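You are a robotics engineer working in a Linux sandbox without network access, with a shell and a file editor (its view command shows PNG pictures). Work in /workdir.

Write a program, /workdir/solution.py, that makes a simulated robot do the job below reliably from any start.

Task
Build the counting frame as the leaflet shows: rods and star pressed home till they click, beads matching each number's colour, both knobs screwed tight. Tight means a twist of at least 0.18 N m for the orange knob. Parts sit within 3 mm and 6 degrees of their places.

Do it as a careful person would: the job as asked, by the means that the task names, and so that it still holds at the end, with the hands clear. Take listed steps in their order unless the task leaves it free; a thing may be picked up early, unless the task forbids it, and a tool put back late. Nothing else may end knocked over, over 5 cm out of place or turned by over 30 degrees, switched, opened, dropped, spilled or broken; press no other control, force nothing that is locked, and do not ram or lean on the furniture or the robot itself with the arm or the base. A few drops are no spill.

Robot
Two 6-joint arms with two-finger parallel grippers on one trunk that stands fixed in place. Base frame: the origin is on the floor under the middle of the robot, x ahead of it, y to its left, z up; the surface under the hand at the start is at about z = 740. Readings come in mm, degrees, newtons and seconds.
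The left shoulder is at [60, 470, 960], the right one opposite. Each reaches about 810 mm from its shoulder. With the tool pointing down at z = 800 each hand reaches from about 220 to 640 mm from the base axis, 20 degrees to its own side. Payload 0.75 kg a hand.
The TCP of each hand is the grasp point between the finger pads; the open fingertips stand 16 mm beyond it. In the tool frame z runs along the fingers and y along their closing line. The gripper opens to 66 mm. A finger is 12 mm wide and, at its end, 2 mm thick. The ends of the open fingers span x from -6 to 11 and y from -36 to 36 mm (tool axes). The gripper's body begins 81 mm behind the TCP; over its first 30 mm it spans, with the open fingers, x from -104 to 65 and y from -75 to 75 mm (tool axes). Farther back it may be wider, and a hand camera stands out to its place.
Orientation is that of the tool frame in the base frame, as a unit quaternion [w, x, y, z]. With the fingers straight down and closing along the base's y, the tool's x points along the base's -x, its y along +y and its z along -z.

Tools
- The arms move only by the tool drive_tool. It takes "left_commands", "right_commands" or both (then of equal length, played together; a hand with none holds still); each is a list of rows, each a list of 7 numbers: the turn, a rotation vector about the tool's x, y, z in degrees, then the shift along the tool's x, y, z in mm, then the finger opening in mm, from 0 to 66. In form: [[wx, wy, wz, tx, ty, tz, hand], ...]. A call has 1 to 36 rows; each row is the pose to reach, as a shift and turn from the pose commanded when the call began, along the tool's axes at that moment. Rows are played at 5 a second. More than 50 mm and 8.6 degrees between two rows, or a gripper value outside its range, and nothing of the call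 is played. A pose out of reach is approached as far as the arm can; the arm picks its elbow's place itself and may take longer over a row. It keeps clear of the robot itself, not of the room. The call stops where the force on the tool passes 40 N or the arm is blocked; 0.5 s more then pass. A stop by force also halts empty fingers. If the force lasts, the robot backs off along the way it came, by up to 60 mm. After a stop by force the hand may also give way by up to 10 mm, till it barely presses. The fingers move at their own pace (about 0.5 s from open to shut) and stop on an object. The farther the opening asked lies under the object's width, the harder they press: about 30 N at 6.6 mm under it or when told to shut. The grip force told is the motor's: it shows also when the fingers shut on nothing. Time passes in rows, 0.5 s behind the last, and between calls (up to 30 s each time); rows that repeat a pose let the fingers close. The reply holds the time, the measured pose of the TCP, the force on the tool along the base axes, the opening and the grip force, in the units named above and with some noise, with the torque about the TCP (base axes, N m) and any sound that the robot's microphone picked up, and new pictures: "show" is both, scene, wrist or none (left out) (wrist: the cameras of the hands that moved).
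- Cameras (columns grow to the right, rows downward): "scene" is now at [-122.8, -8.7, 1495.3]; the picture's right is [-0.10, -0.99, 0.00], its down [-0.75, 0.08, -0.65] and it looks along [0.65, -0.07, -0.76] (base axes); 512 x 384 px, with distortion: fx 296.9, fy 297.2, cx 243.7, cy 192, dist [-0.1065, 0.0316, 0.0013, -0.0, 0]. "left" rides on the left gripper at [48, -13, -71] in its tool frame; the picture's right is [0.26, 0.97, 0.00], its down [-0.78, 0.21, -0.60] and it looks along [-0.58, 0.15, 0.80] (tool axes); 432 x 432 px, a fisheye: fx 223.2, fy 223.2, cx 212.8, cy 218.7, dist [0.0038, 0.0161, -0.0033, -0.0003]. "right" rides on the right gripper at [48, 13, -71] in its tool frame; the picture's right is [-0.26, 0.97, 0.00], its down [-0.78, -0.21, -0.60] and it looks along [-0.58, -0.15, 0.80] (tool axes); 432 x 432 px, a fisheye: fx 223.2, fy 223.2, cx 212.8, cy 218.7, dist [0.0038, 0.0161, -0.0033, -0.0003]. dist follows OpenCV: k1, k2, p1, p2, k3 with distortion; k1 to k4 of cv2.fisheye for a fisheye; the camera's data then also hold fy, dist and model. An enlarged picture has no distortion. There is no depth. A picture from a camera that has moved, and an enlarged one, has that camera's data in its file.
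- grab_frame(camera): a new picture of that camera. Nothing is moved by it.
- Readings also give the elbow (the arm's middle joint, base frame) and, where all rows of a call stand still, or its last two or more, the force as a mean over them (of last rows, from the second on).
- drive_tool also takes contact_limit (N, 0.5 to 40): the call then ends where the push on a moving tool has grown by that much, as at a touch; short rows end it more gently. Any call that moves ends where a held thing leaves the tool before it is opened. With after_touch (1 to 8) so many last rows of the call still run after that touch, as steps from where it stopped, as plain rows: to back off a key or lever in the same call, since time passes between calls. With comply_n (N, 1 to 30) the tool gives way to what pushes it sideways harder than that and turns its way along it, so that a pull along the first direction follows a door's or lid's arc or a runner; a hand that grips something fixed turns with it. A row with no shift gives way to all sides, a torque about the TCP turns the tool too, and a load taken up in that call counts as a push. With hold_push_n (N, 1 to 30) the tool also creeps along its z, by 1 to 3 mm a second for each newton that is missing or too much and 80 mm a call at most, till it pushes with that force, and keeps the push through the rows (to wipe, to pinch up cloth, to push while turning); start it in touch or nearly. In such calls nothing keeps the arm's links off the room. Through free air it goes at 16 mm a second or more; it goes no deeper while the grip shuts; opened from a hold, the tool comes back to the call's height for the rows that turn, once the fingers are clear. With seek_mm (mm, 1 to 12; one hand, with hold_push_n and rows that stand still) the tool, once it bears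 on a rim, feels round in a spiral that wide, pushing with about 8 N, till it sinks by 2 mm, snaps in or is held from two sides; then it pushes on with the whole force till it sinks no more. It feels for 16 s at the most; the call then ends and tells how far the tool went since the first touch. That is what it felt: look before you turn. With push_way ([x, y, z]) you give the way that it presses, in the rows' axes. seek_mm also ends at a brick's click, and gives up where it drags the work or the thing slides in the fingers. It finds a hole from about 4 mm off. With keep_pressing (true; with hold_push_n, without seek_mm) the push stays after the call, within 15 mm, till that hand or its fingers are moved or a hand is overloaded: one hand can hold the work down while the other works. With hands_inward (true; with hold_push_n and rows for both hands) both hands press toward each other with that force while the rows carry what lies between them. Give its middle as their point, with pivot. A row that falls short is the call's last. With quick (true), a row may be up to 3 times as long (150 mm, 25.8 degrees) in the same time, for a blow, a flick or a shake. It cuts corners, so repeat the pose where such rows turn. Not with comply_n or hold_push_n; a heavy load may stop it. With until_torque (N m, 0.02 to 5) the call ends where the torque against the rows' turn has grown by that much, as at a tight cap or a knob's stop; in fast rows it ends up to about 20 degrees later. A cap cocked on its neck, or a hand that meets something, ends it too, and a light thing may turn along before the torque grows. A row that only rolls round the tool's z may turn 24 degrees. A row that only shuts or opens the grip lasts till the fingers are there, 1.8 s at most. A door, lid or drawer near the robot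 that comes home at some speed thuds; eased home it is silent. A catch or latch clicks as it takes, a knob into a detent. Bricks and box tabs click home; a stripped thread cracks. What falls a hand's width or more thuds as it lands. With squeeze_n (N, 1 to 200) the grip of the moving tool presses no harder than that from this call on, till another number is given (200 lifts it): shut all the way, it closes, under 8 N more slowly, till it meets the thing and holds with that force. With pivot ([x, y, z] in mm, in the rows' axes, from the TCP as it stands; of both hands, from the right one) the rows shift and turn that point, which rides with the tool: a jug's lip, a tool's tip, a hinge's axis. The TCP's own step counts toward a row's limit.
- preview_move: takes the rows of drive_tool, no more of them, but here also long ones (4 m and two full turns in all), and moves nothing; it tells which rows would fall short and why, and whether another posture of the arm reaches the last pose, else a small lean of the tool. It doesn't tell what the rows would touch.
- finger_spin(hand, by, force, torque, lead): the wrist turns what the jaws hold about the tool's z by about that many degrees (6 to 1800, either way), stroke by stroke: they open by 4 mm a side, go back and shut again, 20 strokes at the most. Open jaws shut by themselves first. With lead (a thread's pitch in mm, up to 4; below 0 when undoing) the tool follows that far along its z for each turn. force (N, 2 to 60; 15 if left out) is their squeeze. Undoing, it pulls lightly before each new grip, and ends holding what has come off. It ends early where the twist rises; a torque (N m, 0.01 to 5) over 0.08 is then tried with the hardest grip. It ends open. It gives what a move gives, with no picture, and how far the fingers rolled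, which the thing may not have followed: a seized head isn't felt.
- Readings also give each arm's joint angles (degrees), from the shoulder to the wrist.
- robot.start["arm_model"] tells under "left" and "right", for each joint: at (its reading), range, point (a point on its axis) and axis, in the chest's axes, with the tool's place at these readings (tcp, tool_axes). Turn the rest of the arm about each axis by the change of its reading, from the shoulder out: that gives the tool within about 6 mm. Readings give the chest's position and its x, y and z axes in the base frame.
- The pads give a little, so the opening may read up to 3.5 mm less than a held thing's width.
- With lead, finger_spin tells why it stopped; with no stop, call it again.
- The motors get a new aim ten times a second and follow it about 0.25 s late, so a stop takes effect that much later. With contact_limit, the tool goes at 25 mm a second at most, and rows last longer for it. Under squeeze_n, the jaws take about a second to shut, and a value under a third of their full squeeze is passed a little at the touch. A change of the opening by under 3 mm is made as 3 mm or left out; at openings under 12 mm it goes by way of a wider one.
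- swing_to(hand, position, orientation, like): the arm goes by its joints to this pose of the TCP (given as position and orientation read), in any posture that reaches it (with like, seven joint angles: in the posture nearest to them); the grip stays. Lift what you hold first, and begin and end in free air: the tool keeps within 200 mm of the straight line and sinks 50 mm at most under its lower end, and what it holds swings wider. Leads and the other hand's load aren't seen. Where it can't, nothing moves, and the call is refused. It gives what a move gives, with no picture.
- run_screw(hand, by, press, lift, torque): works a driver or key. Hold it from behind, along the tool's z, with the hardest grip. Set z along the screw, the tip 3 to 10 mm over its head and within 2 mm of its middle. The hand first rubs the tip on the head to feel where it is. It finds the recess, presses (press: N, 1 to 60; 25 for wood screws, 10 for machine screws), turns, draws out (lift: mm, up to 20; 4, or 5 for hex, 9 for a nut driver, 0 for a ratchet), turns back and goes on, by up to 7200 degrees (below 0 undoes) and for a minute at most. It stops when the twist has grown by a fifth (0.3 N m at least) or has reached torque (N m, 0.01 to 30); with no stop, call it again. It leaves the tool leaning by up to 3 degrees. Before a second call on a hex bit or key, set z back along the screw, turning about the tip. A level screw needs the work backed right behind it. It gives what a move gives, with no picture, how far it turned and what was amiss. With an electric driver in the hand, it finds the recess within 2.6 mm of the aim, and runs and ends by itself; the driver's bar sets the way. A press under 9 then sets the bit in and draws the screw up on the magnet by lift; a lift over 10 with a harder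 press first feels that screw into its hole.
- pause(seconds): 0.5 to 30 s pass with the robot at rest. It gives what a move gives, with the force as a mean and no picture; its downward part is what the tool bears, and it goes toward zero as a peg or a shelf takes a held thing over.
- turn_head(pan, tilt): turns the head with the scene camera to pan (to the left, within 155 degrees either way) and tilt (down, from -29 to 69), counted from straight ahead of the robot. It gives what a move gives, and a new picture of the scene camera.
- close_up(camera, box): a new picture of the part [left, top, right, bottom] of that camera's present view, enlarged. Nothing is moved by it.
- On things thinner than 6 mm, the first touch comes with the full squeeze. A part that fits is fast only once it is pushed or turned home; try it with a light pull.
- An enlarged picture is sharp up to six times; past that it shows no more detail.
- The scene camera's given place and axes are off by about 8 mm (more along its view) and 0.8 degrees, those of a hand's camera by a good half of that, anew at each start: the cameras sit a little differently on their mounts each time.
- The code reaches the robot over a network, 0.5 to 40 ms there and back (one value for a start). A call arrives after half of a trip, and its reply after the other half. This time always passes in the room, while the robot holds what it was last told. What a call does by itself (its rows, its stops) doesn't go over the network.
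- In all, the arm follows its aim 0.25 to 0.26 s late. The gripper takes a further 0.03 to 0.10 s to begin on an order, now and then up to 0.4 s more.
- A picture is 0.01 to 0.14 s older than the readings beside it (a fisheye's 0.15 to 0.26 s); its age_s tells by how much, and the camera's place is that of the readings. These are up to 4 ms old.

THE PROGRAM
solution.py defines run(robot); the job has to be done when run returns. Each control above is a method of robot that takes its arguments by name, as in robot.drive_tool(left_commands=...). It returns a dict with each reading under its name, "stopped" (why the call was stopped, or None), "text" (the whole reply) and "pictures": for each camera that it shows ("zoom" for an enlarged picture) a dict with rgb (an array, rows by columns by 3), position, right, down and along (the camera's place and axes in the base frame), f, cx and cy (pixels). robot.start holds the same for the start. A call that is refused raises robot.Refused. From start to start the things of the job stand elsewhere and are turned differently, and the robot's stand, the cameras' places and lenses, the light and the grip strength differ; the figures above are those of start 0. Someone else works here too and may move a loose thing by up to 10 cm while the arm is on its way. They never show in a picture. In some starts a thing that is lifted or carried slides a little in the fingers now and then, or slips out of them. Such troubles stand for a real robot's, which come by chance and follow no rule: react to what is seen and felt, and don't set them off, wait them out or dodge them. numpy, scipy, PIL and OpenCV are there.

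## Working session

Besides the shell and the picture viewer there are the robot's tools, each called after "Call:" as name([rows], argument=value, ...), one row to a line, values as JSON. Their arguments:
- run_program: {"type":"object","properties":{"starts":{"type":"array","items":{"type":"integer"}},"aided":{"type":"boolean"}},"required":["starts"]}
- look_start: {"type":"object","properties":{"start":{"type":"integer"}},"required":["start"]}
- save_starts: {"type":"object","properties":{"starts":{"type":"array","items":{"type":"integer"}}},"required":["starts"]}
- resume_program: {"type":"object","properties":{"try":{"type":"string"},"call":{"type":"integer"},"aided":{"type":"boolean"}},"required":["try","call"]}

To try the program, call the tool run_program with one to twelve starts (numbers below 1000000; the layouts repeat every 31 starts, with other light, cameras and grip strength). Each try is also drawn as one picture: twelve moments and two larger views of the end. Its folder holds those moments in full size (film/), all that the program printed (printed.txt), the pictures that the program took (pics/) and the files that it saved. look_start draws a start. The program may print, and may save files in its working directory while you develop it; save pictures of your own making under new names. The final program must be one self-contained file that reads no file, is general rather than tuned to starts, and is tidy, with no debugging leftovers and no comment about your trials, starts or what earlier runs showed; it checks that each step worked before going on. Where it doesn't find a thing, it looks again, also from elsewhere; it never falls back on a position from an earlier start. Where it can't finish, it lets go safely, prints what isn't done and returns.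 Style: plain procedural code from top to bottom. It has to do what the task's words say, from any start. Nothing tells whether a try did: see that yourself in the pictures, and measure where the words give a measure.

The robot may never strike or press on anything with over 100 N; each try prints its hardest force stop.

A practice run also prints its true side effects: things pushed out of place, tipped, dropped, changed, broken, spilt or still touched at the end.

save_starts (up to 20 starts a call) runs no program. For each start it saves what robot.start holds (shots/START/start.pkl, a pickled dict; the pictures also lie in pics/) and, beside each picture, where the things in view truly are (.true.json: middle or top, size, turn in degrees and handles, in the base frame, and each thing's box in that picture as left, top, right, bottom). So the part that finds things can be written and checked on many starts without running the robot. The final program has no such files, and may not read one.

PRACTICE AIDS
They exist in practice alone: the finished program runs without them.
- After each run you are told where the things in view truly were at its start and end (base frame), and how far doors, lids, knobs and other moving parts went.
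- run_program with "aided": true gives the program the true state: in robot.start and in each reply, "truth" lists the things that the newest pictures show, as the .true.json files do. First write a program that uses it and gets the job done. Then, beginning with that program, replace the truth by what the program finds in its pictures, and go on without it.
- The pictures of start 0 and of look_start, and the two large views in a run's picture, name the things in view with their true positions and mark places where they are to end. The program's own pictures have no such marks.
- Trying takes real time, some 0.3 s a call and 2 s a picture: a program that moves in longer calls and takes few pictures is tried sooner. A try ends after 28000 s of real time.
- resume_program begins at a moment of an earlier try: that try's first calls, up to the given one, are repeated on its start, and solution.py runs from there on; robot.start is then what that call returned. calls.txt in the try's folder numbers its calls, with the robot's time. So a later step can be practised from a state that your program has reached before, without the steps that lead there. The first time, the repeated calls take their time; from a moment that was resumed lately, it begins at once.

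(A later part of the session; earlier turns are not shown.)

```bash
cd /workdir; cat src/a_geometry.py src/b_motion.py
```

```text
"""Builds the counting frame of the leaflet with two soft arms that are guided by their cameras.

Lengths are in mm and angles in degrees. A pose is a 4 x 4 matrix in the robot's base frame; a step
is six numbers: a shift and a rotation vector along the base axes.
"""
import itertools
from types import SimpleNamespace as Record

import cv2
import numpy as np
from scipy.optimize import least_squares
from scipy.spatial.transform import Rotation

TABLE = 740.0
UP = np.array([0.0, 0.0, 1.0])


class Stuck(Exception):
    """A step of the job can't be finished."""


# ---------------------------------------------------------------- geometry

def unit(vectors):
    vectors = np.asarray(vectors, float)
    return vectors / (np.linalg.norm(vectors, axis=-1, keepdims=True) + 1e-12)


def length(vectors):
    return np.linalg.norm(vectors, axis=-1)


def wrap(angle, period=360.0):
    return (angle + period / 2) % period - period / 2


def bearing(vector):
    return np.degrees(np.arctan2(vector[1], vector[0]))


def level(angle):
    """The level unit vector with this bearing."""
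    return np.array([np.cos(np.radians(angle)), np.sin(np.radians(angle)), 0.0])


def turn(vector):
    return cv2.Rodrigues(np.radians(np.asarray(vector, float)))[0]


def turn_of(axes):
    return np.degrees(Rotation.from_matrix(axes[..., :3, :3]).as_rotvec())


def frame(position, axes=None, yaw=0.0):
    pose = np.eye(4)
    pose[:3, :3] = turn(UP * yaw) if axes is None else axes
    pose[:3, 3] = position
    return pose


def inverse(pose):
    return np.linalg.inv(pose)


def carry(pose, points):
    return np.asarray(points, float) @ pose[:3, :3].T + pose[:3, 3]


def shifted(pose, shift):
    return frame(pose[:3, 3] + shift, pose[:3, :3])


def stepped(pose, step):
    return frame(pose[:3, 3] + step[:3], turn(step[3:]) @ pose[:3, :3])


def step_between(start, end):
    spin = end[..., :3, :3] @ np.swapaxes(start[..., :3, :3], -1, -2)
    return np.concatenate([end[..., :3, 3] - start[..., :3, 3], turn_of(spin)], -1)


def yaw_of(pose):
    return bearing(pose[:3, 0])


def tool_axes(heading, tilt=0.0, roll=0.0):
    """Fingers down, then tilted outward along the heading, then rolled about themselves."""
    return turn(UP * heading) @ turn([0, 180 - tilt, 0]) @ turn(UP * roll)


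# ---------------------------------------------------------------- the arms' kinematics

UPPER_ARM, FOREARM, HAND = np.array([60.0, 0.0, 300.0]), 300.0, 200.0
JOINT_AXES = (2, 1, 1, 2, 1, 2)
JOINT_RANGE = np.array([[-170, 170], [-100, 66], [26, 168], [-110, 110], [18, 118], [-168, 168]])
USUAL_JOINTS = np.array([0.0, 30.0, 70.0, 0.0, 70.0, 0.0])


def links(arm, joints):
    """The frames of the six joints and of the tool; the joints may be a stack of postures."""
    angles = np.radians(joints)
    offsets = (arm.shoulder, 0, UPPER_ARM, UP * FOREARM, 0, 0, UP * HAND)
    frames = []
    for index, offset in enumerate(offsets):
        link = np.broadcast_to(np.eye(4), angles.shape[:-1] + (4, 4)).copy()
        link[..., :3, 3] = offset
        if index < 6:
            a, b = (JOINT_AXES[index] + 1) % 3, (JOINT_AXES[index] + 2) % 3
            link[..., a, a] = link[..., b, b] = np.cos(angles[..., index])
            link[..., b, a] = np.sin(angles[..., index])
            link[..., a, b] = -link[..., b, a]
        frames.append(frames[-1] @ link if frames else link)
    return frames


def forward(arm, joints):
    return links(arm, joints)[-1]


def backward(arm, pose):
    """The joints for a pose with the elbow up; a pose that is too far gives a stretched arm."""
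    wrist = pose[:3, 3] - pose[:3, 2] * HAND - arm.shoulder
    upper, crook = length(UPPER_ARM), np.arctan2(UPPER_ARM[0], UPPER_ARM[2])
    bend = np.arccos(np.clip((wrist @ wrist - upper ** 2 - FOREARM ** 2) / (2 * upper * FOREARM), -1, 1))
    lean = np.arctan2(length(wrist[:2]), wrist[2]) - np.arctan2(FOREARM * np.sin(bend), upper + FOREARM * np.cos(bend))
    rest = (turn(UP * bearing(wrist)) @ turn([0, np.degrees(lean + bend), 0])).T @ pose[:3, :3]
    return np.degrees([np.arctan2(wrist[1], wrist[0]), lean - crook, bend + crook, np.arctan2(rest[1, 2], rest[0, 2]),
                       np.arccos(np.clip(rest[2, 2], -1, 1)), np.arctan2(rest[2, 1], -rest[2, 0])])


def jacobian(arm, joints, point):
    """The step of a point that rides with the tool, for one degree of each joint."""
    frames = links(arm, joints)
    axes = np.array([frames[index][:3, axis] for index, axis in enumerate(JOINT_AXES)])
    levers = point - np.array([link[:3, 3] for link in frames[:6]])
    return np.vstack([np.radians(np.cross(axes, levers)).T, axes.T])


def joint_errors(joints, error):
    """True minus read joint angles: an offset, a part that grows with the angle, and sag."""
    lean = np.radians(np.cumsum(joints[..., [1, 2, 4]], -1))
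    wrong = error[:6] + error[6:12] * np.radians(joints - USUAL_JOINTS)
    wrong[..., [1, 2, 4]] += error[12:15] * (np.sin(lean) - [0.5, 1.0, 0.0])
    return wrong


def true_tool(arm, joints):
    return forward(arm, joints + joint_errors(joints, arm.error))


def joints_for(arm, pose):
    """The joint readings at which the tool truly has this pose."""
    true = backward(arm, pose)
    return true - joint_errors(true - joint_errors(true, arm.error), arm.error)


def room_of(joints):
    """How many degrees the joints stay within their range; below 0 they are out of it."""
    return min(np.min(joints - JOINT_RANGE[:, 0]), np.min(JOINT_RANGE[:, 1] - joints))


def room_in_joints(arm, pose):
    return room_of(joints_for(arm, pose))


# ---------------------------------------------------------------- moving

CAMERA_PLACE = np.array([48.0, 13.0, -71.0])
OPEN, SHUT = 66.0, 0.0
STIFFNESS = np.array([2.5, 4.0, 5.5, 1.2, 2.3, 0.6])


def read_pose(reply, side):
    w, x, y, z = reply[side + '_orientation']
    return frame(reply[side + '_position'], Rotation.from_quat([x, y, z, w]).as_matrix())


def picture_pose(picture):
    axes = np.array([picture['right'], picture['down'], picture['along']], float).T
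    return frame(picture['position'], Rotation.from_matrix(axes).as_matrix())


def new_arm(robot, side):
    start, sign = robot.start, 1 if side == 'left' else -1
    tool, camera = read_pose(start, side), picture_pose(start['pictures'][side])
    mount = frame(CAMERA_PLACE * [1, -sign, 1], tool[:3, :3].T @ camera[:3, :3])
    shoulder = np.add(start['chest position'], start['arm_model'][side]['point'][1]).round()
    arm = Record(robot=robot, side=side, sign=sign, shoulder=shoulder, mount=mount, error=np.zeros(21),
                 bias=tool[:3, 3] - (camera @ inverse(mount))[:3, 3], lens=start['pictures'][side],
                 balance=None, command=tool, opening=OPEN, load=None)
    note(arm, start)
    return arm


def note(arm, reply):
    """Keeps what a reply tells about the arm."""
    arm.reply = reply
    arm.joints = backward(arm, shifted(read_pose(reply, arm.side), -arm.bias))
    arm.tool = true_tool(arm, arm.joints)
    arm.width = reply[arm.side + '_opening']
    arm.force = np.array(reply[arm.side + '_ft_force'])


def droop(arm, joints):
    """How far each joint hangs under its command, and how far friction holds it back either way."""
    frames = links(arm, joints)
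    reach = length(0.7 * frames[4][:2, 3] + 0.3 * frames[6][:2, 3] - arm.shoulder[:2])
    hang = np.array([0.0, 0.0033 * reach - 0.13, 0.33, 0.0, 0.05, 0.0])
    return hang, np.array([0.15, 0.4 + 0.52 * hang[1], 0.42, 0.2, 0.28, 0.15])


def play(arm, commands, opening=None, **options):
    """Commands these joint postures, one a row, with rows put in where a step is too long."""
    arm.opening = arm.opening if opening is None else opening
    if arm.command is None:
        swing(arm, arm.tool)
    poses = [arm.command]
    for joints in commands:
        last = poses[-1]
        step = step_between(last, forward(arm, joints))
        count = int(max(length(step[:3]) / 48, length(step[3:]) / 8.3)) + 1
        poses += [stepped(last, step * (index + 1) / count) for index in range(count)]
    for first in range(1, len(poses), 36):
        moves = [inverse(arm.command) @ pose for pose in poses[first:first + 36]]
        rows = [[*map(float, turn_of(move)), *map(float, move[:3, 3]), float(arm.opening)] for move in moves]
        reply = arm.robot.drive_tool(**{arm.side + '_commands': rows}, **options)
        note(arm, reply)
        if reply['stopped']:
            arm.command = forward(arm, arm.joints)
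            return reply['stopped']
        if 'out of reach' in reply['text']:
            arm.command = None
            return 'out of reach'
        arm.command = poses[first + len(moves) - 1]
    return None


def rest_command(arm, joints):
    """The command under which the arm stays at these joints without straining."""
    return joints - droop(arm, joints)[0]


def follow(arm, path, opening=None, **options):
    """Moves through these joint postures, with each joint led by its friction."""
    commands, last = [], arm.joints
    for joints in path:
        hang, friction = droop(arm, joints)
        commands.append(joints - hang + friction * np.clip((joints - last) / 0.1, -1, 1))
        last = joints
    return play(arm, commands + [commands[-1], rest_command(arm, last)], opening, **options)


def line(arm, *poses, speed=25.0, opening=None, **options):
    """Moves the tool straight from pose to pose, by this many mm a row."""
    path, last = [], arm.tool
    for pose in poses:
        step = step_between(last, pose)
        count = int(max(length(step[:3]) / speed, length(step[3:]) / 6.0)) + 1
        path += [joints_for(arm, stepped(last, step * (index + 1) / count)) for index in range(count)]
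        last = pose
    if min(room_of(joints) for joints in path) < min(room_of(arm.joints) - 2, -6):
        raise Stuck(f'the {arm.side} hand has no straight way to its goal')
    return follow(arm, path, opening, **options)


def swing(arm, pose):
    """Goes to a pose by the joints, in free air."""
    joints = rest_command(arm, joints_for(arm, pose))
    arm.command = forward(arm, joints)
    x, y, z, w = Rotation.from_matrix(arm.command[:3, :3]).as_quat()
    like = np.insert(joints * [-arm.sign, 1, 1, -arm.sign, 1, -arm.sign], 2, 0.0)
    note(arm, arm.robot.swing_to(hand=arm.side, position=arm.command[:3, 3].tolist(),
                                 orientation=[float(w), float(x), float(y), float(z)], like=like.tolist()))


def wait(arm, seconds=0.6):
    note(arm, arm.robot.pause(seconds=seconds))


def park(arm):
    swing(arm, frame([250, arm.sign * 430, TABLE + 320], tool_axes(0)))
```

```bash
cd /workdir; cat src/c_vision.py src/d_base.py
```

```text
# ---------------------------------------------------------------- pictures

WOOD_TINT = np.array([1.0, 0.81, 0.60])
PAINTS = {'purple': (256, 322, 0.28), 'blue': (195, 256, 0.33), 'red': (338, 370, 0.52), 'green': (80, 178, 0.27),
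          'orange': (10, 27, 0.72), 'yellow': (36, 60, 0.68)}


def camera_pose(job, camera):
    """Where a camera truly is."""
    if camera is job.scene:
        return camera.given @ stepped(np.eye(4), camera.error)
    return camera.tool @ stepped(camera.mount, camera.error[15:])


def look(job, camera, points, margin=0.0):
    """An enlarged picture that takes in these points and a margin in mm round them."""
    lens, local = camera.lens, carry(inverse(camera_pose(job, camera)), np.reshape(points, (-1, 3)))
    radius = np.minimum(np.arctan2(length(local[:, :2]), local[:, 2]), 1.0)
    if lens.get('model') != 'fisheye':
        radius = np.tan(radius) * (1 + lens.get('dist', [0])[0] * np.tan(radius) ** 2 * 0.8)
    pixels = unit(local[:, :2]) * radius[:, None] * lens['f'] + [lens['cx'], lens['cy']]
    border = (margin / length(local) * lens['f'])[:, None]
    size = np.array(lens['rgb'].shape[1::-1])
    low = np.clip((pixels - border).min(0), 0, size - 24)
    high = np.clip((pixels + border).max(0), low + 24, size)
    picture = job.robot.close_up(camera=camera.side, box=[*map(int, low), *map(int, high)])['pictures']['zoom']
    joints = None
    if camera is not job.scene:
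        camera.joints = joints = backward(camera, picture_pose(picture) @ inverse(camera.mount))
        camera.tool = true_tool(camera, joints)
    return new_view(camera, picture['rgb'], picture['f'], [picture['cx'], picture['cy']], camera_pose(job, camera), joints)


def new_view(camera, rgb, focal, centre, pose, joints):
    image = cv2.GaussianBlur(rgb.astype(np.float32), (0, 0), 0.7)
    if camera.balance is None:
        camera.balance = colour_balance(image)
    return Record(camera=camera, image=image * camera.balance, focal=focal, centre=np.array(centre), pose=pose, joints=joints)


def colour_balance(image):
    """The gains that give the wood in a picture its usual tint."""
    hue, saturation, value = np.moveaxis(cv2.cvtColor(image / 255, cv2.COLOR_RGB2HSV), -1, 0)
    wood = image[(hue > 12) & (hue < 75) & (saturation > 0.15) & (value > 0.3) & (value < 0.98)]
    if len(wood) < 1000:
        return np.ones(3, np.float32)
    gains = WOOD_TINT / np.median(wood / wood[:, :1], 0)
    return (gains / gains.mean()).astype(np.float32)


def painted(colours, paint, depth=1.0):
    """Which of these colours are of this paint. Less depth admits the paler shades of a glossy flank."""
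    hue, saturation, value = np.moveaxis(cv2.cvtColor(np.ascontiguousarray(colours / 255), cv2.COLOR_RGB2HSV), -1, 0)
    low, high, least = PAINTS[paint]
    return ((hue - low) % 360 < high - low) & (saturation > least * depth) & (saturation * value > (0.3 if least > 0.6 else 0.08) * depth)


def project(view, points):
    local = carry(inverse(view.pose), points)
    return local[..., :2] / np.maximum(local[..., 2:], 1.0) * view.focal + view.centre


def in_picture(view, pixels, border=2):
    return np.all((pixels > border) & (pixels < np.array(view.image.shape[1::-1]) - 1 - border), -1)


def sample(image, pixels):
    pixels = pixels.astype(np.float32)
    return cv2.remap(image, pixels[..., 0], pixels[..., 1], cv2.INTER_LINEAR, borderMode=cv2.BORDER_REPLICATE)


def on_level(view, pixels, height):
    """Where the rays through these pixels meet a level plane."""
    flat = (np.reshape(pixels, (-1, 2)) - view.centre) / view.focal
    rays = np.c_[flat, np.ones(len(flat))] @ view.pose[:3, :3].T
    return view.pose[:3, 3] + rays * ((height - view.pose[2, 3]) / np.minimum(rays[:, 2], -1e-3))[:, None]


def patches(view, mask, height, least, most):
    """The middles, on a level plane, of the patches of a mask that show so many square mm to the camera."""
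    _, _, stats, middles = cv2.connectedComponentsWithStats(mask.astype(np.uint8))
    places = on_level(view, middles[1:], height)
    local = carry(inverse(view.pose), places)
    area = stats[1:, 4] * (local[:, 2] / view.focal) ** 2 * local[:, 2] / length(local)
    return places[(area > least) & (area < most)]


# ---------------------------------------------------------------- fitting shapes to pictures
# A shape is a function of the eye's place in the thing's own frame. It gives the outlines seen from
# there as (points, tangents, kind), running counter-clockwise. The kind is a paint, 'hole', 'steel' or 'wood'.

def ring(middle, radius, count=16):
    angles = np.arange(count) * 2 * np.pi / count
    spokes = np.c_[np.cos(angles), np.sin(angles), np.zeros(count)]
    return middle + radius * spokes, np.cross(UP, spokes)


def lathe(profile, middle=(0.0, 0.0, 0.0)):
    """Points on the body that a profile of (radius, height) sweeps out round an upright axis."""
    return np.vstack([ring(np.add(middle, UP * height), radius, 48)[0] for radius, height in profile])


def silhouette(bodies, eye, spacing):
    """The outline of convex bodies taken together; each is a cloud of points."""
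    middle = np.vstack(bodies).mean(0)
    toward = unit(eye - middle)
    across = unit(np.cross(toward, [0.31, 0.57, 0.11]))

    def flat(points):
        return (points - eye) @ np.c_[across, np.cross(toward, across)] * (length(eye - middle) / ((eye - points) @ toward))[:, None]

    hulls = [body[cv2.convexHull(flat(body).astype(np.float32), returnPoints=False)[:, 0]] for body in bodies]
    rims = [np.roll(flat(hull), -1, 0) - flat(hull) for hull in hulls]
    pieces = []
    for hull, rim in zip(hulls, rims):
        run = np.append(0, np.cumsum(length(rim)))
        marks = np.arange(spacing / 2, run[-1], spacing)
        side = np.searchsorted(run, marks) - 1
        sides = (np.roll(hull, -1, 0) - hull)[side]
        points = hull[side] + sides * ((marks - run[side]) / length(rim)[side])[:, None]
        free = np.ones(len(points), bool)
        for other, other_rim in zip(hulls, rims):
            if other is not hull:
                outward = unit(other_rim[:, ::-1] * [1, -1])
                free &= np.sum((flat(points)[:, None] - flat(other)) * outward, -1).max(1) > 0.8
        pieces.append((points[free], unit(sides[free])))
    return tuple(map(np.vstack, zip(*pieces)))


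def find_edges(view, points, tangents, kind, reach):
    """Seeks the edge across each outline point. Gives the outward normals, how far out the edges lie,
    which were found, which are in the picture, and the size of a pixel there."""
    rays = points - view.pose[:3, 3]
    normals = unit(np.cross(rays, tangents))
    pixel = np.maximum(rays @ view.pose[:3, 2], 1.0) / view.focal
    stride = max(reach, 2.5 * np.median(pixel)) / 12
    gap = int(np.clip(np.ceil(1.2 * np.median(pixel) / stride), 1, 6))
    skirt = 2 * gap + 1
    offsets = np.arange(-12 - skirt, 13 + skirt) * stride
    across = points[:, None] + offsets[:, None] * normals[:, None]
    smear = tangents * np.maximum(pixel, 0.6 if kind == 'wood' else 0.0)[:, None]
    colours = sum(sample(view.image, project(view, across + way * smear[:, None])) for way in (-1, 0, 1)) / 3
    inner, outer = colours[:, :25], colours[:, -25:]
    rise = colours[:, skirt + gap:skirt + gap + 25] - colours[:, skirt - gap:skirt - gap + 25]
    strength = length(rise)
    if kind in PAINTS:
        fitting = painted(inner, kind, 0.65) & ~painted(outer, kind, 0.8)
    elif kind == 'hole':
        fitting = inner.sum(-1) < 0.62 * outer.sum(-1)
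    elif kind == 'steel':
        fitting = (inner[..., 0] < 1.3 * inner[..., 2] + 10) & (outer[..., 0] > 1.2 * outer[..., 2])
    else:
        fitting = (inner.sum(-1) > 150) & (inner[..., 0] > 1.12 * inner[..., 2])
    peak = (strength[:, 1:-1] >= strength[:, :-2]) & (strength[:, 1:-1] >= strength[:, 2:]) & fitting[:, 1:-1]
    score = np.sqrt(strength[:, 1:-1]) * peak * np.exp(-0.5 * (np.arange(-11, 12) / 11) ** 2)
    best, each = score.argmax(1) + 1, np.arange(len(points))
    before, top, after = (strength[each, best + way] for way in (-1, 0, 1))
    found = peak[each, best - 1] & (top > (5 if kind == 'wood' else 12))
    distance = (best - 12 + 0.5 * (before - after) / np.minimum(before - 2 * top + after, -1e-6)) * stride
    shown = in_picture(view, project(view, points), 4)
    return normals, np.where(found, distance, 0.0), found & shown, shown, pixel


def new_part(shape, pose, spread):
    """A thing to be fitted: its shape, its expected pose and how far it may be from that."""
    return Record(shape=shape, pose=pose, spread=np.array(spread, float), support=0.0, count=0)


def gather_edges(view, part, reach):
    """Points on the edges found for a part, with their normals and weights, and how many were sought."""
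    rows, sought = [np.zeros((0, 8))], 0
    for points, tangents, kind in part.shape(carry(inverse(part.pose), view.pose[:3, 3])):
        if not len(points):
            continue
        points = carry(part.pose, points)
        normals, distance, found, shown, pixel = find_edges(view, points, tangents @ part.pose[:3, :3].T, kind, reach)
        noise = np.hypot(0.12, 0.4 * pixel) * (1.5 if kind == 'wood' else 1.0)
        rows.append(np.c_[points, normals, distance, noise][found])
        sought += shown.sum()
    return np.vstack(rows), sought


def fit(views, part, reaches=(4.0, 2.0, 1.0)):
    """Moves a part till its outlines lie on the edges in the views, and notes how well they do."""
    expected, prior = part.pose, np.diag(part.spread ** -2.0)
    for reach in reaches:
        gathered = [gather_edges(view, part, reach) for view in views]
        edges = np.vstack([rows for rows, _ in gathered])
        normals, distance, noise = edges[:, 3:6], edges[:, 6], edges[:, 7]
        slopes = np.c_[normals, np.radians(np.cross(edges[:, :3] - part.pose[:3, 3], normals))]
        pull, step = prior @ step_between(part.pose, expected), np.zeros(6)
        for tolerance in np.geomspace(reach, reach / 8, 6):
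            weights = 1 / (1 + ((distance - slopes @ step) / np.maximum(tolerance, 1.5 * noise)) ** 2) ** 2 / (2 * noise) ** 2
            part.certainty = slopes.T @ (slopes * weights[:, None])
            step = np.linalg.solve(part.certainty + prior, slopes.T @ (weights * distance) + pull)
        part.pose = stepped(part.pose, step)
    part.count = int(np.sum(np.abs(distance - slopes @ step) < 2.5 * noise))
    part.support = part.count / max(sum(sought for _, sought in gathered), 1)
    return part


# ---------------------------------------------------------------- the base
# Its frame lies in the middle of its top, with x from digit 1 to digit 4 and y toward the back.

BASE_HEIGHT, BASE_HALF = 30.0, np.array([145.0, 60.0, 0.0])
COLOURS = ('purple', 'blue', 'red', 'green')
HOLES = np.array([[along, 18.0, 0.0] for along in (-75, -25, 25, 75)])
POSTS = np.array([[along, 18.0, 0.0] for along in (-122, 122)])
POST_TOP, STUD_TOP = 98.0, 117.0
DIGIT_STROKES = (
    [[(-7, 8.9), (0.4, 14.9), (0.3, -15)], [(-7, -15), (7.7, -15)]],
    [[(-8.2, 9.5), (-6.2, 12.6), (-3.4, 14.3), (0.2, 15), (3.8, 14), (7, 11.3), (8.3, 7.4), (8.1, 4.1), (6.5, 1.2),
      (-9.1, -15), (8.4, -15.1)]],
    [[(-7.2, 11.4), (-4.6, 13.9), (0, 15), (3.6, 14.2), (7, 11.6), (8.2, 6.9), (6.7, 3.8), (4.3, 1.7), (0.9, 0.5), (-2.1, 0.6)],
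     [(0.4, 0.7), (4.4, -0.4), (7.8, -3.4), (8.8, -8.4), (6.9, -12), (3.9, -14.3), (-1.1, -15.2), (-5.1, -13.9), (-7.9, -11.3)]],
    [[(4.6, -14.9), (4.7, 14.8), (-10.4, -6.2), (9.9, -6.2)]])


def distance_to_segments(points, starts, ends):
    """The distance of each point from the nearest of these line segments."""
    spans, offsets = ends - starts, points[..., None, :] - starts
    share = np.clip(np.sum(offsets * spans, -1) / np.maximum(np.sum(spans * spans, -1), 1e-9), 0, 1)
    return length(offsets - share[..., None] * spans).min(-1)


def stroke_outline(strokes, middle, radius=2.69):
    """The outline of a digit that is drawn with a round pen."""
    starts = np.array([[*point, 0.0] for stroke in strokes for point in stroke[:-1]]) + middle
    ends = np.array([[*point, 0.0] for stroke in strokes for point in stroke[1:]]) + middle
    pieces = [ring(corner, radius, 7) for corner in np.unique(np.vstack([starts, ends]), axis=0)]
    for start, end in [*zip(starts, ends), *zip(ends, starts)]:
        count, way = max(round(length(end - start) / 2.5), 1), unit(end - start)
        points = start + np.outer((np.arange(count) + 0.5) / count, end - start) + radius * np.cross(way, UP)
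        pieces.append((points, np.tile(way, (count, 1))))
    points, tangents = map(np.vstack, zip(*pieces))
    outside = distance_to_segments(points + 0.8 * np.cross(tangents, UP), starts, ends) > radius + 0.79
    return points[outside], tangents[outside]


DIGITS = [(*stroke_outline(strokes, hole - [0, 50, 0]), colour) for strokes, hole, colour in zip(DIGIT_STROKES, HOLES, COLOURS)]
DIGIT_MIDDLES = np.array([points.mean(0) for points, _, _ in DIGITS])
BASE_FACE = np.array([[along, across, 0.0] for along in (-88, 88) for across in (-52, 25)])


def base_shape(empty_holes):
    holes = [(*map(np.vstack, zip(*[ring(hole, 4.18) for hole in HOLES[empty_holes]])), 'hole')] if empty_holes else []
    return lambda eye: DIGITS + holes


def base_guesses(view, height):
    """Poses of the base at which patches of the digits' paints stand in a row, the best first."""
    spots = [patches(view, painted(view.image, colour), height, 40, 520) for colour in COLOURS]
    guesses = []
    for first, second in itertools.combinations(range(4), 2):
        model = DIGIT_MIDDLES[second] - DIGIT_MIDDLES[first]
        for one, other in itertools.product(spots[first], spots[second]):
            scale = length(other - one) / length(model)
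            if not 0.75 < scale < 1.33:
                continue
            axes = turn(UP * (bearing(other - one) - bearing(model)))
            places = one + scale * (DIGIT_MIDDLES - DIGIT_MIDDLES[first]) @ axes.T
            misses = np.array([min(length(found - place), default=99) for found, place in zip(spots, places)])
            if np.sum(misses < 9) >= 3:
                middle = view.pose[:3, 3] + (places.mean(0) - view.pose[:3, 3]) / scale
                guesses.append((np.minimum(misses, 9).sum(), frame(middle - axes @ DIGIT_MIDDLES.mean(0), axes)))
    return [pose for _, pose in sorted(guesses, key=lambda guess: guess[0])]


def base_in_view(job, view, expected=None):
    """The base as fitted in a view, or None. It is sought where expected, then by its digits."""
    shape, best = base_shape(job.empty_holes), None
    guesses = base_guesses(view, job.table + BASE_HEIGHT)[:4]
    for guess in guesses if expected is None else [expected] + guesses:
        part = fit([view], new_part(shape, guess, [10, 10, 10, 4, 4, 4]), (6, 4, 3, 2, 1, 1))
        if part.support > 0.45 and part.count > 70 and (best is None or part.count > best.count):
            best = part
            if part.support > 0.7:
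                break
    return best
```

```bash
cd /workdir; cat src/e_calibration.py src/f_parts.py
```

```text
# ---------------------------------------------------------------- calibration
# Every view of the base tells where a camera truly was. From these follow the errors of the joints
# and of the cameras' mounts. A new placement begins whenever the base may have moved.

ARM_SPREAD = np.array([0.8] * 3 + [2.5] * 3 + [0.25] * 9 + [3.5, 3.5, 5.0, 0.3, 0.3, 0.3])
SCENE_SPREAD = np.array([8.0, 8.0, 16.0, 0.8, 0.8, 0.8])


def add_sighting(job, view, base):
    doubt = np.linalg.inv(base.certainty + 1e-3 * np.eye(6)) + np.diag([0.2] * 3 + [0.04] * 3) ** 2
    if view.joints is not None:
        slack = 0.07 * jacobian(view.camera, view.joints, base.pose[:3, 3])
        doubt += slack @ slack.T
    job.sightings.append(Record(camera=view.camera, joints=view.joints, seen=inverse(view.pose) @ base.pose,
                                weight=np.linalg.inv(np.linalg.cholesky(doubt)), placement=len(job.placements) - 1))


def calibration_misfits(values, job):
    """How badly the sightings agree, given the cameras' errors, the table's height and the placements."""
    placements = np.array([frame([x, y, values[48] + BASE_HEIGHT], yaw=yaw) for x, y, yaw in values[49:].reshape(-1, 3)])
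    misfits = []
    for camera, error in zip((job.left, job.right, job.scene), np.split(values[:48], [21, 42])):
        own = [sighting for sighting in job.sightings if sighting.camera is camera]
        if not own:
            continue
        if camera is job.scene:
            eyes = camera.given @ stepped(np.eye(4), error)
        else:
            joints = np.array([sighting.joints for sighting in own])
            eyes = forward(camera, joints + joint_errors(joints, error)) @ stepped(camera.mount, error[15:])
        steps = step_between(placements[[sighting.placement for sighting in own]], eyes @ np.array([sighting.seen for sighting in own]))
        misfits.append(np.einsum('nij,nj->ni', np.array([sighting.weight for sighting in own]), steps))
    prior = np.r_[values[:48] / np.r_[ARM_SPREAD, ARM_SPREAD, SCENE_SPREAD], (values[48] - TABLE) / 1.0]
    return np.r_[np.vstack(misfits).ravel(), prior]


def calibrate(job):
    """Fits the errors to all sightings, and tells how many times its expected size the misfit is."""
    values = np.r_[job.left.error, job.right.error, job.scene.error, job.table, np.ravel(job.placements)]
    result = least_squares(calibration_misfits, values, args=(job,), method='lm', ftol=1e-5)
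    values = result.x
    job.left.error, job.right.error, job.scene.error = np.split(values[:48], [21, 42])
    job.table, job.placements = values[48], list(values[49:].reshape(-1, 3))
    x, y, yaw = job.placements[-1]
    job.base = frame([x, y, job.table + BASE_HEIGHT], yaw=yaw)
    for arm in (job.left, job.right):
        arm.tool = true_tool(arm, arm.joints)
    return np.sqrt(np.sum(result.fun ** 2) / (6 * len(job.sightings)))


def viewing_pose(arm, target, distance, swivel=0.0, tilt=20.0, roll=0.0):
    """A pose from which the hand's camera sees the target past its fingertips, or None."""
    heading = bearing(target - arm.shoulder) + swivel * arm.sign
    for more in range(0, 25, 3):
        axes = tool_axes(heading, tilt + more, roll * arm.sign)
        pose = frame(target - axes @ (unit([-0.15, 0.04 * arm.sign, 1]) * distance + arm.mount[:3, 3]), axes)
        pose[2, 3] = max(pose[2, 3], TABLE + 210)
        if room_in_joints(arm, pose) > 4:
            return pose
    return None


def base_from_head(job):
    """Finds the base with the head's camera. Gives the close view and the fit, or None."""
    regions = [[[x, y + across, job.table] for x in (near, near + 330) for across in (-220, 220)]
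               for near, y in ((370, 0), (190, 0), (300, -200), (300, 200))]
    for region in ([carry(job.base, BASE_FACE * 1.3)] if job.base is not None else []) + regions:
        base = base_in_view(job, look(job, job.scene, region))
        if base and base.pose[0, 3] < 700:
            view = look(job, job.scene, carry(base.pose, BASE_FACE), 8)
            base = base_in_view(job, view, base.pose)
            if base:
                return view, base
    return None


def new_placement(job):
    """Notes where the base stands now, as the head's camera sees it."""
    found = base_from_head(job)
    if found is None:
        park(job.left)
        park(job.right)
        found = base_from_head(job)
    if found is None:
        raise Stuck('the base is not to be seen')
    view, base = found
    job.placements.append(np.array([*base.pose[:2, 3], yaw_of(base.pose)]))
    job.base = frame([*base.pose[:2, 3], job.table + BASE_HEIGHT], yaw=yaw_of(base.pose))
    add_sighting(job, view, base)


def sight_base(job, arm, stations):
    """Views the base from these stations of a hand's camera, and tells how many showed it."""
    face, count = carry(job.base, BASE_FACE), 0
    for station in stations:
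        pose = viewing_pose(arm, face.mean(0), *station)
        if pose is None:
            continue
        swing(arm, pose)
        wait(arm)
        view = look(job, arm, face, 12 if arm.error.any() else 45)
        base = base_in_view(job, view)
        if base:
            add_sighting(job, view, base)
            count += 1
    return count


def learn_errors(job):
    """Calibrates both arms and all cameras on the base where it stands."""
    stations = ((330, 0, 15, 0), (320, 40, 25, 75), (470, 25, 35, -60), (480, -10, 35, 40), (330, -45, 25, -75), (300, -15, 5, 60))
    for _ in range(3):
        job.sightings, job.placements = [], []
        new_placement(job)
        counts = []
        for arm in (job.left, job.right):
            counts.append(sight_base(job, arm, stations))
            park(arm)
        if min(counts) >= 4 and calibrate(job) < 2.5:
            return
        job.left.error, job.right.error, job.scene.error, job.table = np.zeros(21), np.zeros(21), np.zeros(6), TABLE
    raise Stuck('the cameras could not be calibrated on the base')


def new_job(robot):
    """Parks the arms, so that the head's camera sees the whole table, and sets up the records."""
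    job = Record(robot=robot, left=new_arm(robot, 'left'), right=new_arm(robot, 'right'), table=TABLE, base=None,
                 empty_holes=[0, 1, 2, 3], loose=[], built=[], rims=np.zeros((0, 4)), holder=np.zeros((0, 4)))
    park(job.left)
    park(job.right)
    picture = robot.turn_head(pan=0, tilt=50)['pictures']['scene']
    job.scene = Record(side='scene', lens=picture, given=picture_pose(picture), error=np.zeros(6), balance=None)
    return job


# ---------------------------------------------------------------- the loose parts
# The frame of each lies in its middle, with z along its hole or length. The rail's x runs along it,
# and the star's x toward one of its points.

HEIGHTS = {'rod': 126.0, 'rail': 12.0, 'knob': 24.0, 'star': 13.0, **dict.fromkeys(COLOURS, 18.0)}
RADII = {'rod': 4.0, 'rail': 14.0, 'knob': 14.0, 'star': 26.0, **dict.fromkeys(COLOURS, 15.0)}
PAINT_OF = {'knob': 'orange', 'star': 'yellow', **{colour: colour for colour in COLOURS}}
TRAY_FLOOR, HOLDER_FLOOR, HOLDER_TOP = 5.0, 9.0, 35.0
RAIL_HALF, PEG_HEIGHT = 135.0, 9.0
RAIL_HOLES = np.array([[along, 0.0, 6.0] for along in (-122, -75, -25, 25, 75, 122)])


def rounded_rim(radius, height, rim):
    angles = np.radians([0, 22.5, 45, 67.5, 90])
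    return list(zip(radius - rim + rim * np.cos(angles), height + np.sign(height) * rim * (np.sin(angles) - 1)))


def star_point(angle):
    corners = np.vstack([ring(level(angle) * 23, 3, 24)[0], level(angle + 36) * 14, level(angle - 36) * 14, np.zeros(3)])
    return np.vstack([corners + UP * 6.5, corners - UP * 6.5])


BODIES = {'knob': [lathe(rounded_rim(14, 12, 4) + [(14, -3.4)]), lathe([(8.7, -3.4), (8.7, -12)])],
          'star': [star_point(angle) for angle in range(0, 360, 72)],
          'post': [lathe([(9, -90), (9, -19.8), (8.2, -19)]), lathe([(4, -19), (4, -1.2), (2.8, 0)])],
          'rod': [lathe([(2.8, -63), (4, -61.8), (4, 61.8), (2.8, 63)])],
          **dict.fromkeys(COLOURS, [lathe(rounded_rim(15, 9, 3.2) + rounded_rim(15, -9, 3.2))])}


def rail_shape(eye):
    corners = np.array([[RAIL_HALF * x, 14.0 * y, 6.0] for x, y in ((-1, -1), (1, -1), (1, 1), (-1, 1), (-1, -1))])
    sides = [(np.linspace(start, end, count + 2)[1:-1], np.tile(unit(end - start), (count, 1)))
             for start, end, count in zip(corners, corners[1:], (40, 8, 40, 8))]
    holes = [ring(hole, 4.45) for hole in RAIL_HOLES]
    return [(*map(np.vstack, zip(*holes)), 'hole'), (*map(np.vstack, zip(*sides)), 'wood')]


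def rod_shape(eye):
    """The flanks of a rod, and the rims of its ends, more closely set."""
    points, tangents = silhouette(BODIES['rod'], eye, 0.6)
    kept = (np.abs(tangents[:, 2]) < 0.9) | (np.arange(len(points)) % 4 == 0)
    return [(points[kept], tangents[kept], 'wood')]


def post_shape(eye):
    """The outline of a post with its stud; its frame lies in the stud's tip."""
    points, tangents = silhouette(BODIES['post'], eye, 1.0)
    stud, shaft = points[:, 2] > -17, (points[:, 2] < -17) & (points[:, 2] > -85) & (np.arange(len(points)) % 2 == 0)
    return [(points[stud], tangents[stud], 'steel'), (points[shaft], tangents[shaft], 'wood')]


def shape_of(kind):
    if kind in PAINT_OF:
        return lambda eye: [(*silhouette(BODIES[kind], eye, 1.5), PAINT_OF[kind])]
    return {'rail': rail_shape, 'rod': rod_shape, 'post': post_shape}[kind]


def fitted(views, kind, pose, spread, reaches=(4.0, 2.5, 1.5, 1.0), pivot=0.0, heights=(-np.inf, np.inf)):
    """A part fitted to views. Its spread holds for the point at the pivot's height, and only what lies between the heights shows."""
    def shape(eye):
        outlines = shape_of(kind)(eye + UP * pivot)
        showing = [(points[:, 2] > heights[0]) & (points[:, 2] < heights[1]) for points, _, _ in outlines]
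        return [(points[kept] - UP * pivot, tangents[kept], edge) for (points, tangents, edge), kept in zip(outlines, showing)]

    part = fit(views, new_part(shape, pose @ frame(UP * pivot), spread), reaches)
    part.kind, part.pose = kind, part.pose @ frame(-UP * pivot)
    return part


def best_of(parts):
    return max(parts, key=lambda part: part.support, default=None)


def lying(position, heading):
    """The pose of a thing that lies on its side, with its z along the heading."""
    return frame(position, turn(UP * heading) @ turn([0, 90, 0]))


def painted_parts(job, view, kind):
    """The beads of one colour, the knobs or the star that a view shows, upright or fallen over."""
    parts, floor = [], job.table + TRAY_FLOOR
    for place in patches(view, painted(view.image, PAINT_OF[kind]), floor + HEIGHTS[kind] / 2, 250, 2200):
        part = best_of(fitted([view], kind, frame(place, yaw=yaw), [6, 6, 3, 2, 2, 20 if kind == 'star' else 0.1])
                       for yaw in ((0, 18, 36, 54) if kind == 'star' else (0,)))
        if part.support < 0.8 and kind != 'star':
            place = on_level(view, project(view, place), floor + RADII[kind] - 2)[0]
            poses = [lying(place, heading) for heading in range(0, 360 if kind == 'knob' else 180, 30)]
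            poses += [frame(place, turn([180, 0, 0]))] * (kind == 'knob')
            fallen = best_of(fitted([view], kind, pose, [6, 6, 3, 4, 4, 15]) for pose in poses)
            part = fallen if fallen.support > max(part.support + 0.15, 0.75) else part
        if part.support > 0.45:
            parts.append(part)
    return parts


def rod_tint(view):
    """How much greener than the wood round it each pixel is, as the rods' paler wood is."""
    image = cv2.GaussianBlur(view.image, (0, 0), 1.0)
    tint = image @ np.float32([-0.53, 1.0, -0.47]) / (image.sum(-1) + 30) * 1000
    woody = (image[..., 2] < 0.85 * image[..., 0]) & (image[..., 2] > 0.45 * image[..., 0]) & (image[..., 0] > 60) & (tint < 25)
    around = cv2.medianBlur(np.clip(np.where(woody, tint, 0) * 4 + 128, 0, 255).astype(np.uint8), 31) / np.float32(4) - 32
    return np.clip(tint - around, -2, 6) * woody, woody


def rod_likeness(view, tint, woody, axis, height):
    """How much each pixel looks like the middle of a rod with this axis, at about this height."""
    pixels = np.moveaxis(np.indices(woody.shape)[::-1], 0, -1)
    places = on_level(view, pixels, height).reshape(*woody.shape, 3)
    along = unit(project(view, places + axis) - pixels)
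    across = along[..., ::-1] * [1, -1]
    slopes = np.stack([cv2.Sobel(view.image, cv2.CV_32F, 1 - way, way) / 8 for way in (0, 1)], -1)
    edge = np.clip(length(np.sum(slopes * across[:, :, None], -1)) - length(np.sum(slopes * along[:, :, None], -1)), 0, 6).astype(np.float32)
    half = across * (RADII['rod'] * view.focal / length(places - view.pose[:3, 3]))[..., None]
    return (np.minimum(sample(edge, pixels + half), sample(edge, pixels - half)) * woody + tint).astype(np.float32)


def rods_along(view, likeness, axis, height, seen):
    """Rods with this axis whose upper end is at this height and shows for the length seen."""
    ends = on_level(view, np.argwhere(likeness > 3)[:, ::-1], height)[:30000]
    if not len(ends):
        return []
    inside, beyond = (sample(likeness, project(view, ends[:, None] + np.outer(steps, axis)))
                      for steps in (-np.arange(1, seen, 3), np.arange(6, 24, 3)))
    scores = inside.mean(1) + 0.4 * (inside[:, :6].mean(1) - beyond.mean(1) - np.quantile(inside, 0.5, 1))
    rods = []
    while len(rods) < 6 and scores.max() > 3.0:
        end = ends[scores.argmax()]
        rods.append((scores.max(), end - axis * HEIGHTS['rod'] / 2))
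        column = project(view, end + np.outer([100, -120], axis))
        scores[distance_to_segments(project(view, ends), column[:1], column[1:]) < 8 * view.focal / length(end - view.pose[:3, 3])] = 0
    return rods


def standing_rods(job, view):
    """The rods that stand upright in the holder."""
    top = job.table + HOLDER_FLOOR + HEIGHTS['rod']
    likeness = rod_likeness(view, *rod_tint(view), UP, top - 50)
    rods = []
    for score, middle in rods_along(view, likeness, UP, top, 95):
        rods.append(fitted([view], 'rod', frame(middle), [4, 4, 0.5, 1, 1, 0.1], (2, 1.5), 60.0, (-35, 70)))
        rods[-1].support *= min(score / 8, 1.0)
    return [rod for rod in rods if rod.support > 0.35 and rod.pose[0, 3] > 330]


def rails_in_view(job, view):
    """The rail as found by the row of its holes."""
    grey, height = view.image.sum(-1), job.table + 22
    size = int(14 * view.focal / length(on_level(view, view.centre, height)[0] - view.pose[:3, 3])) | 1
    around = cv2.morphologyEx(grey, cv2.MORPH_CLOSE, cv2.getStructuringElement(cv2.MORPH_ELLIPSE, (size, size)))
    dark = (grey < 0.6 * around) & (view.image[..., 0] >= view.image[..., 2]) & (around > 150)
    spots, guesses = patches(view, dark, height, 10, 90), []
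    for one, other in itertools.permutations(spots[:80], 2):
        if abs(length(other - one) - 50) < 5:
            places = (one + other) / 2 + np.outer(RAIL_HOLES[:, 0] / 50, other - one)
            misses = length(places[:, None] - spots).min(1)
            if np.sum(misses < 5 + np.abs(RAIL_HOLES[:, 0]) / 30) >= 4:
                guesses.append((np.minimum(misses, 9).sum(), frame((one + other) / 2 - UP * 6, yaw=bearing(other - one))))
    rail = best_of(fitted([view], 'rail', pose @ frame([0, 0, 6], turn([roll, 0, 0])) @ frame([0, 0, -6]), [10, 10, 10, 12, 12, 4], (6, 4, 3, 2, 1.5))
                   for _, pose in sorted(guesses, key=lambda guess: guess[0])[:4] for roll in (-25, 0, 25))
    return [rail] if rail and rail.support > 0.4 else []


def parts_in_view(job, view, kind):
    if kind in PAINT_OF:
        return painted_parts(job, view, kind)
    return rails_in_view(job, view) if kind == 'rail' else standing_rods(job, view)
```

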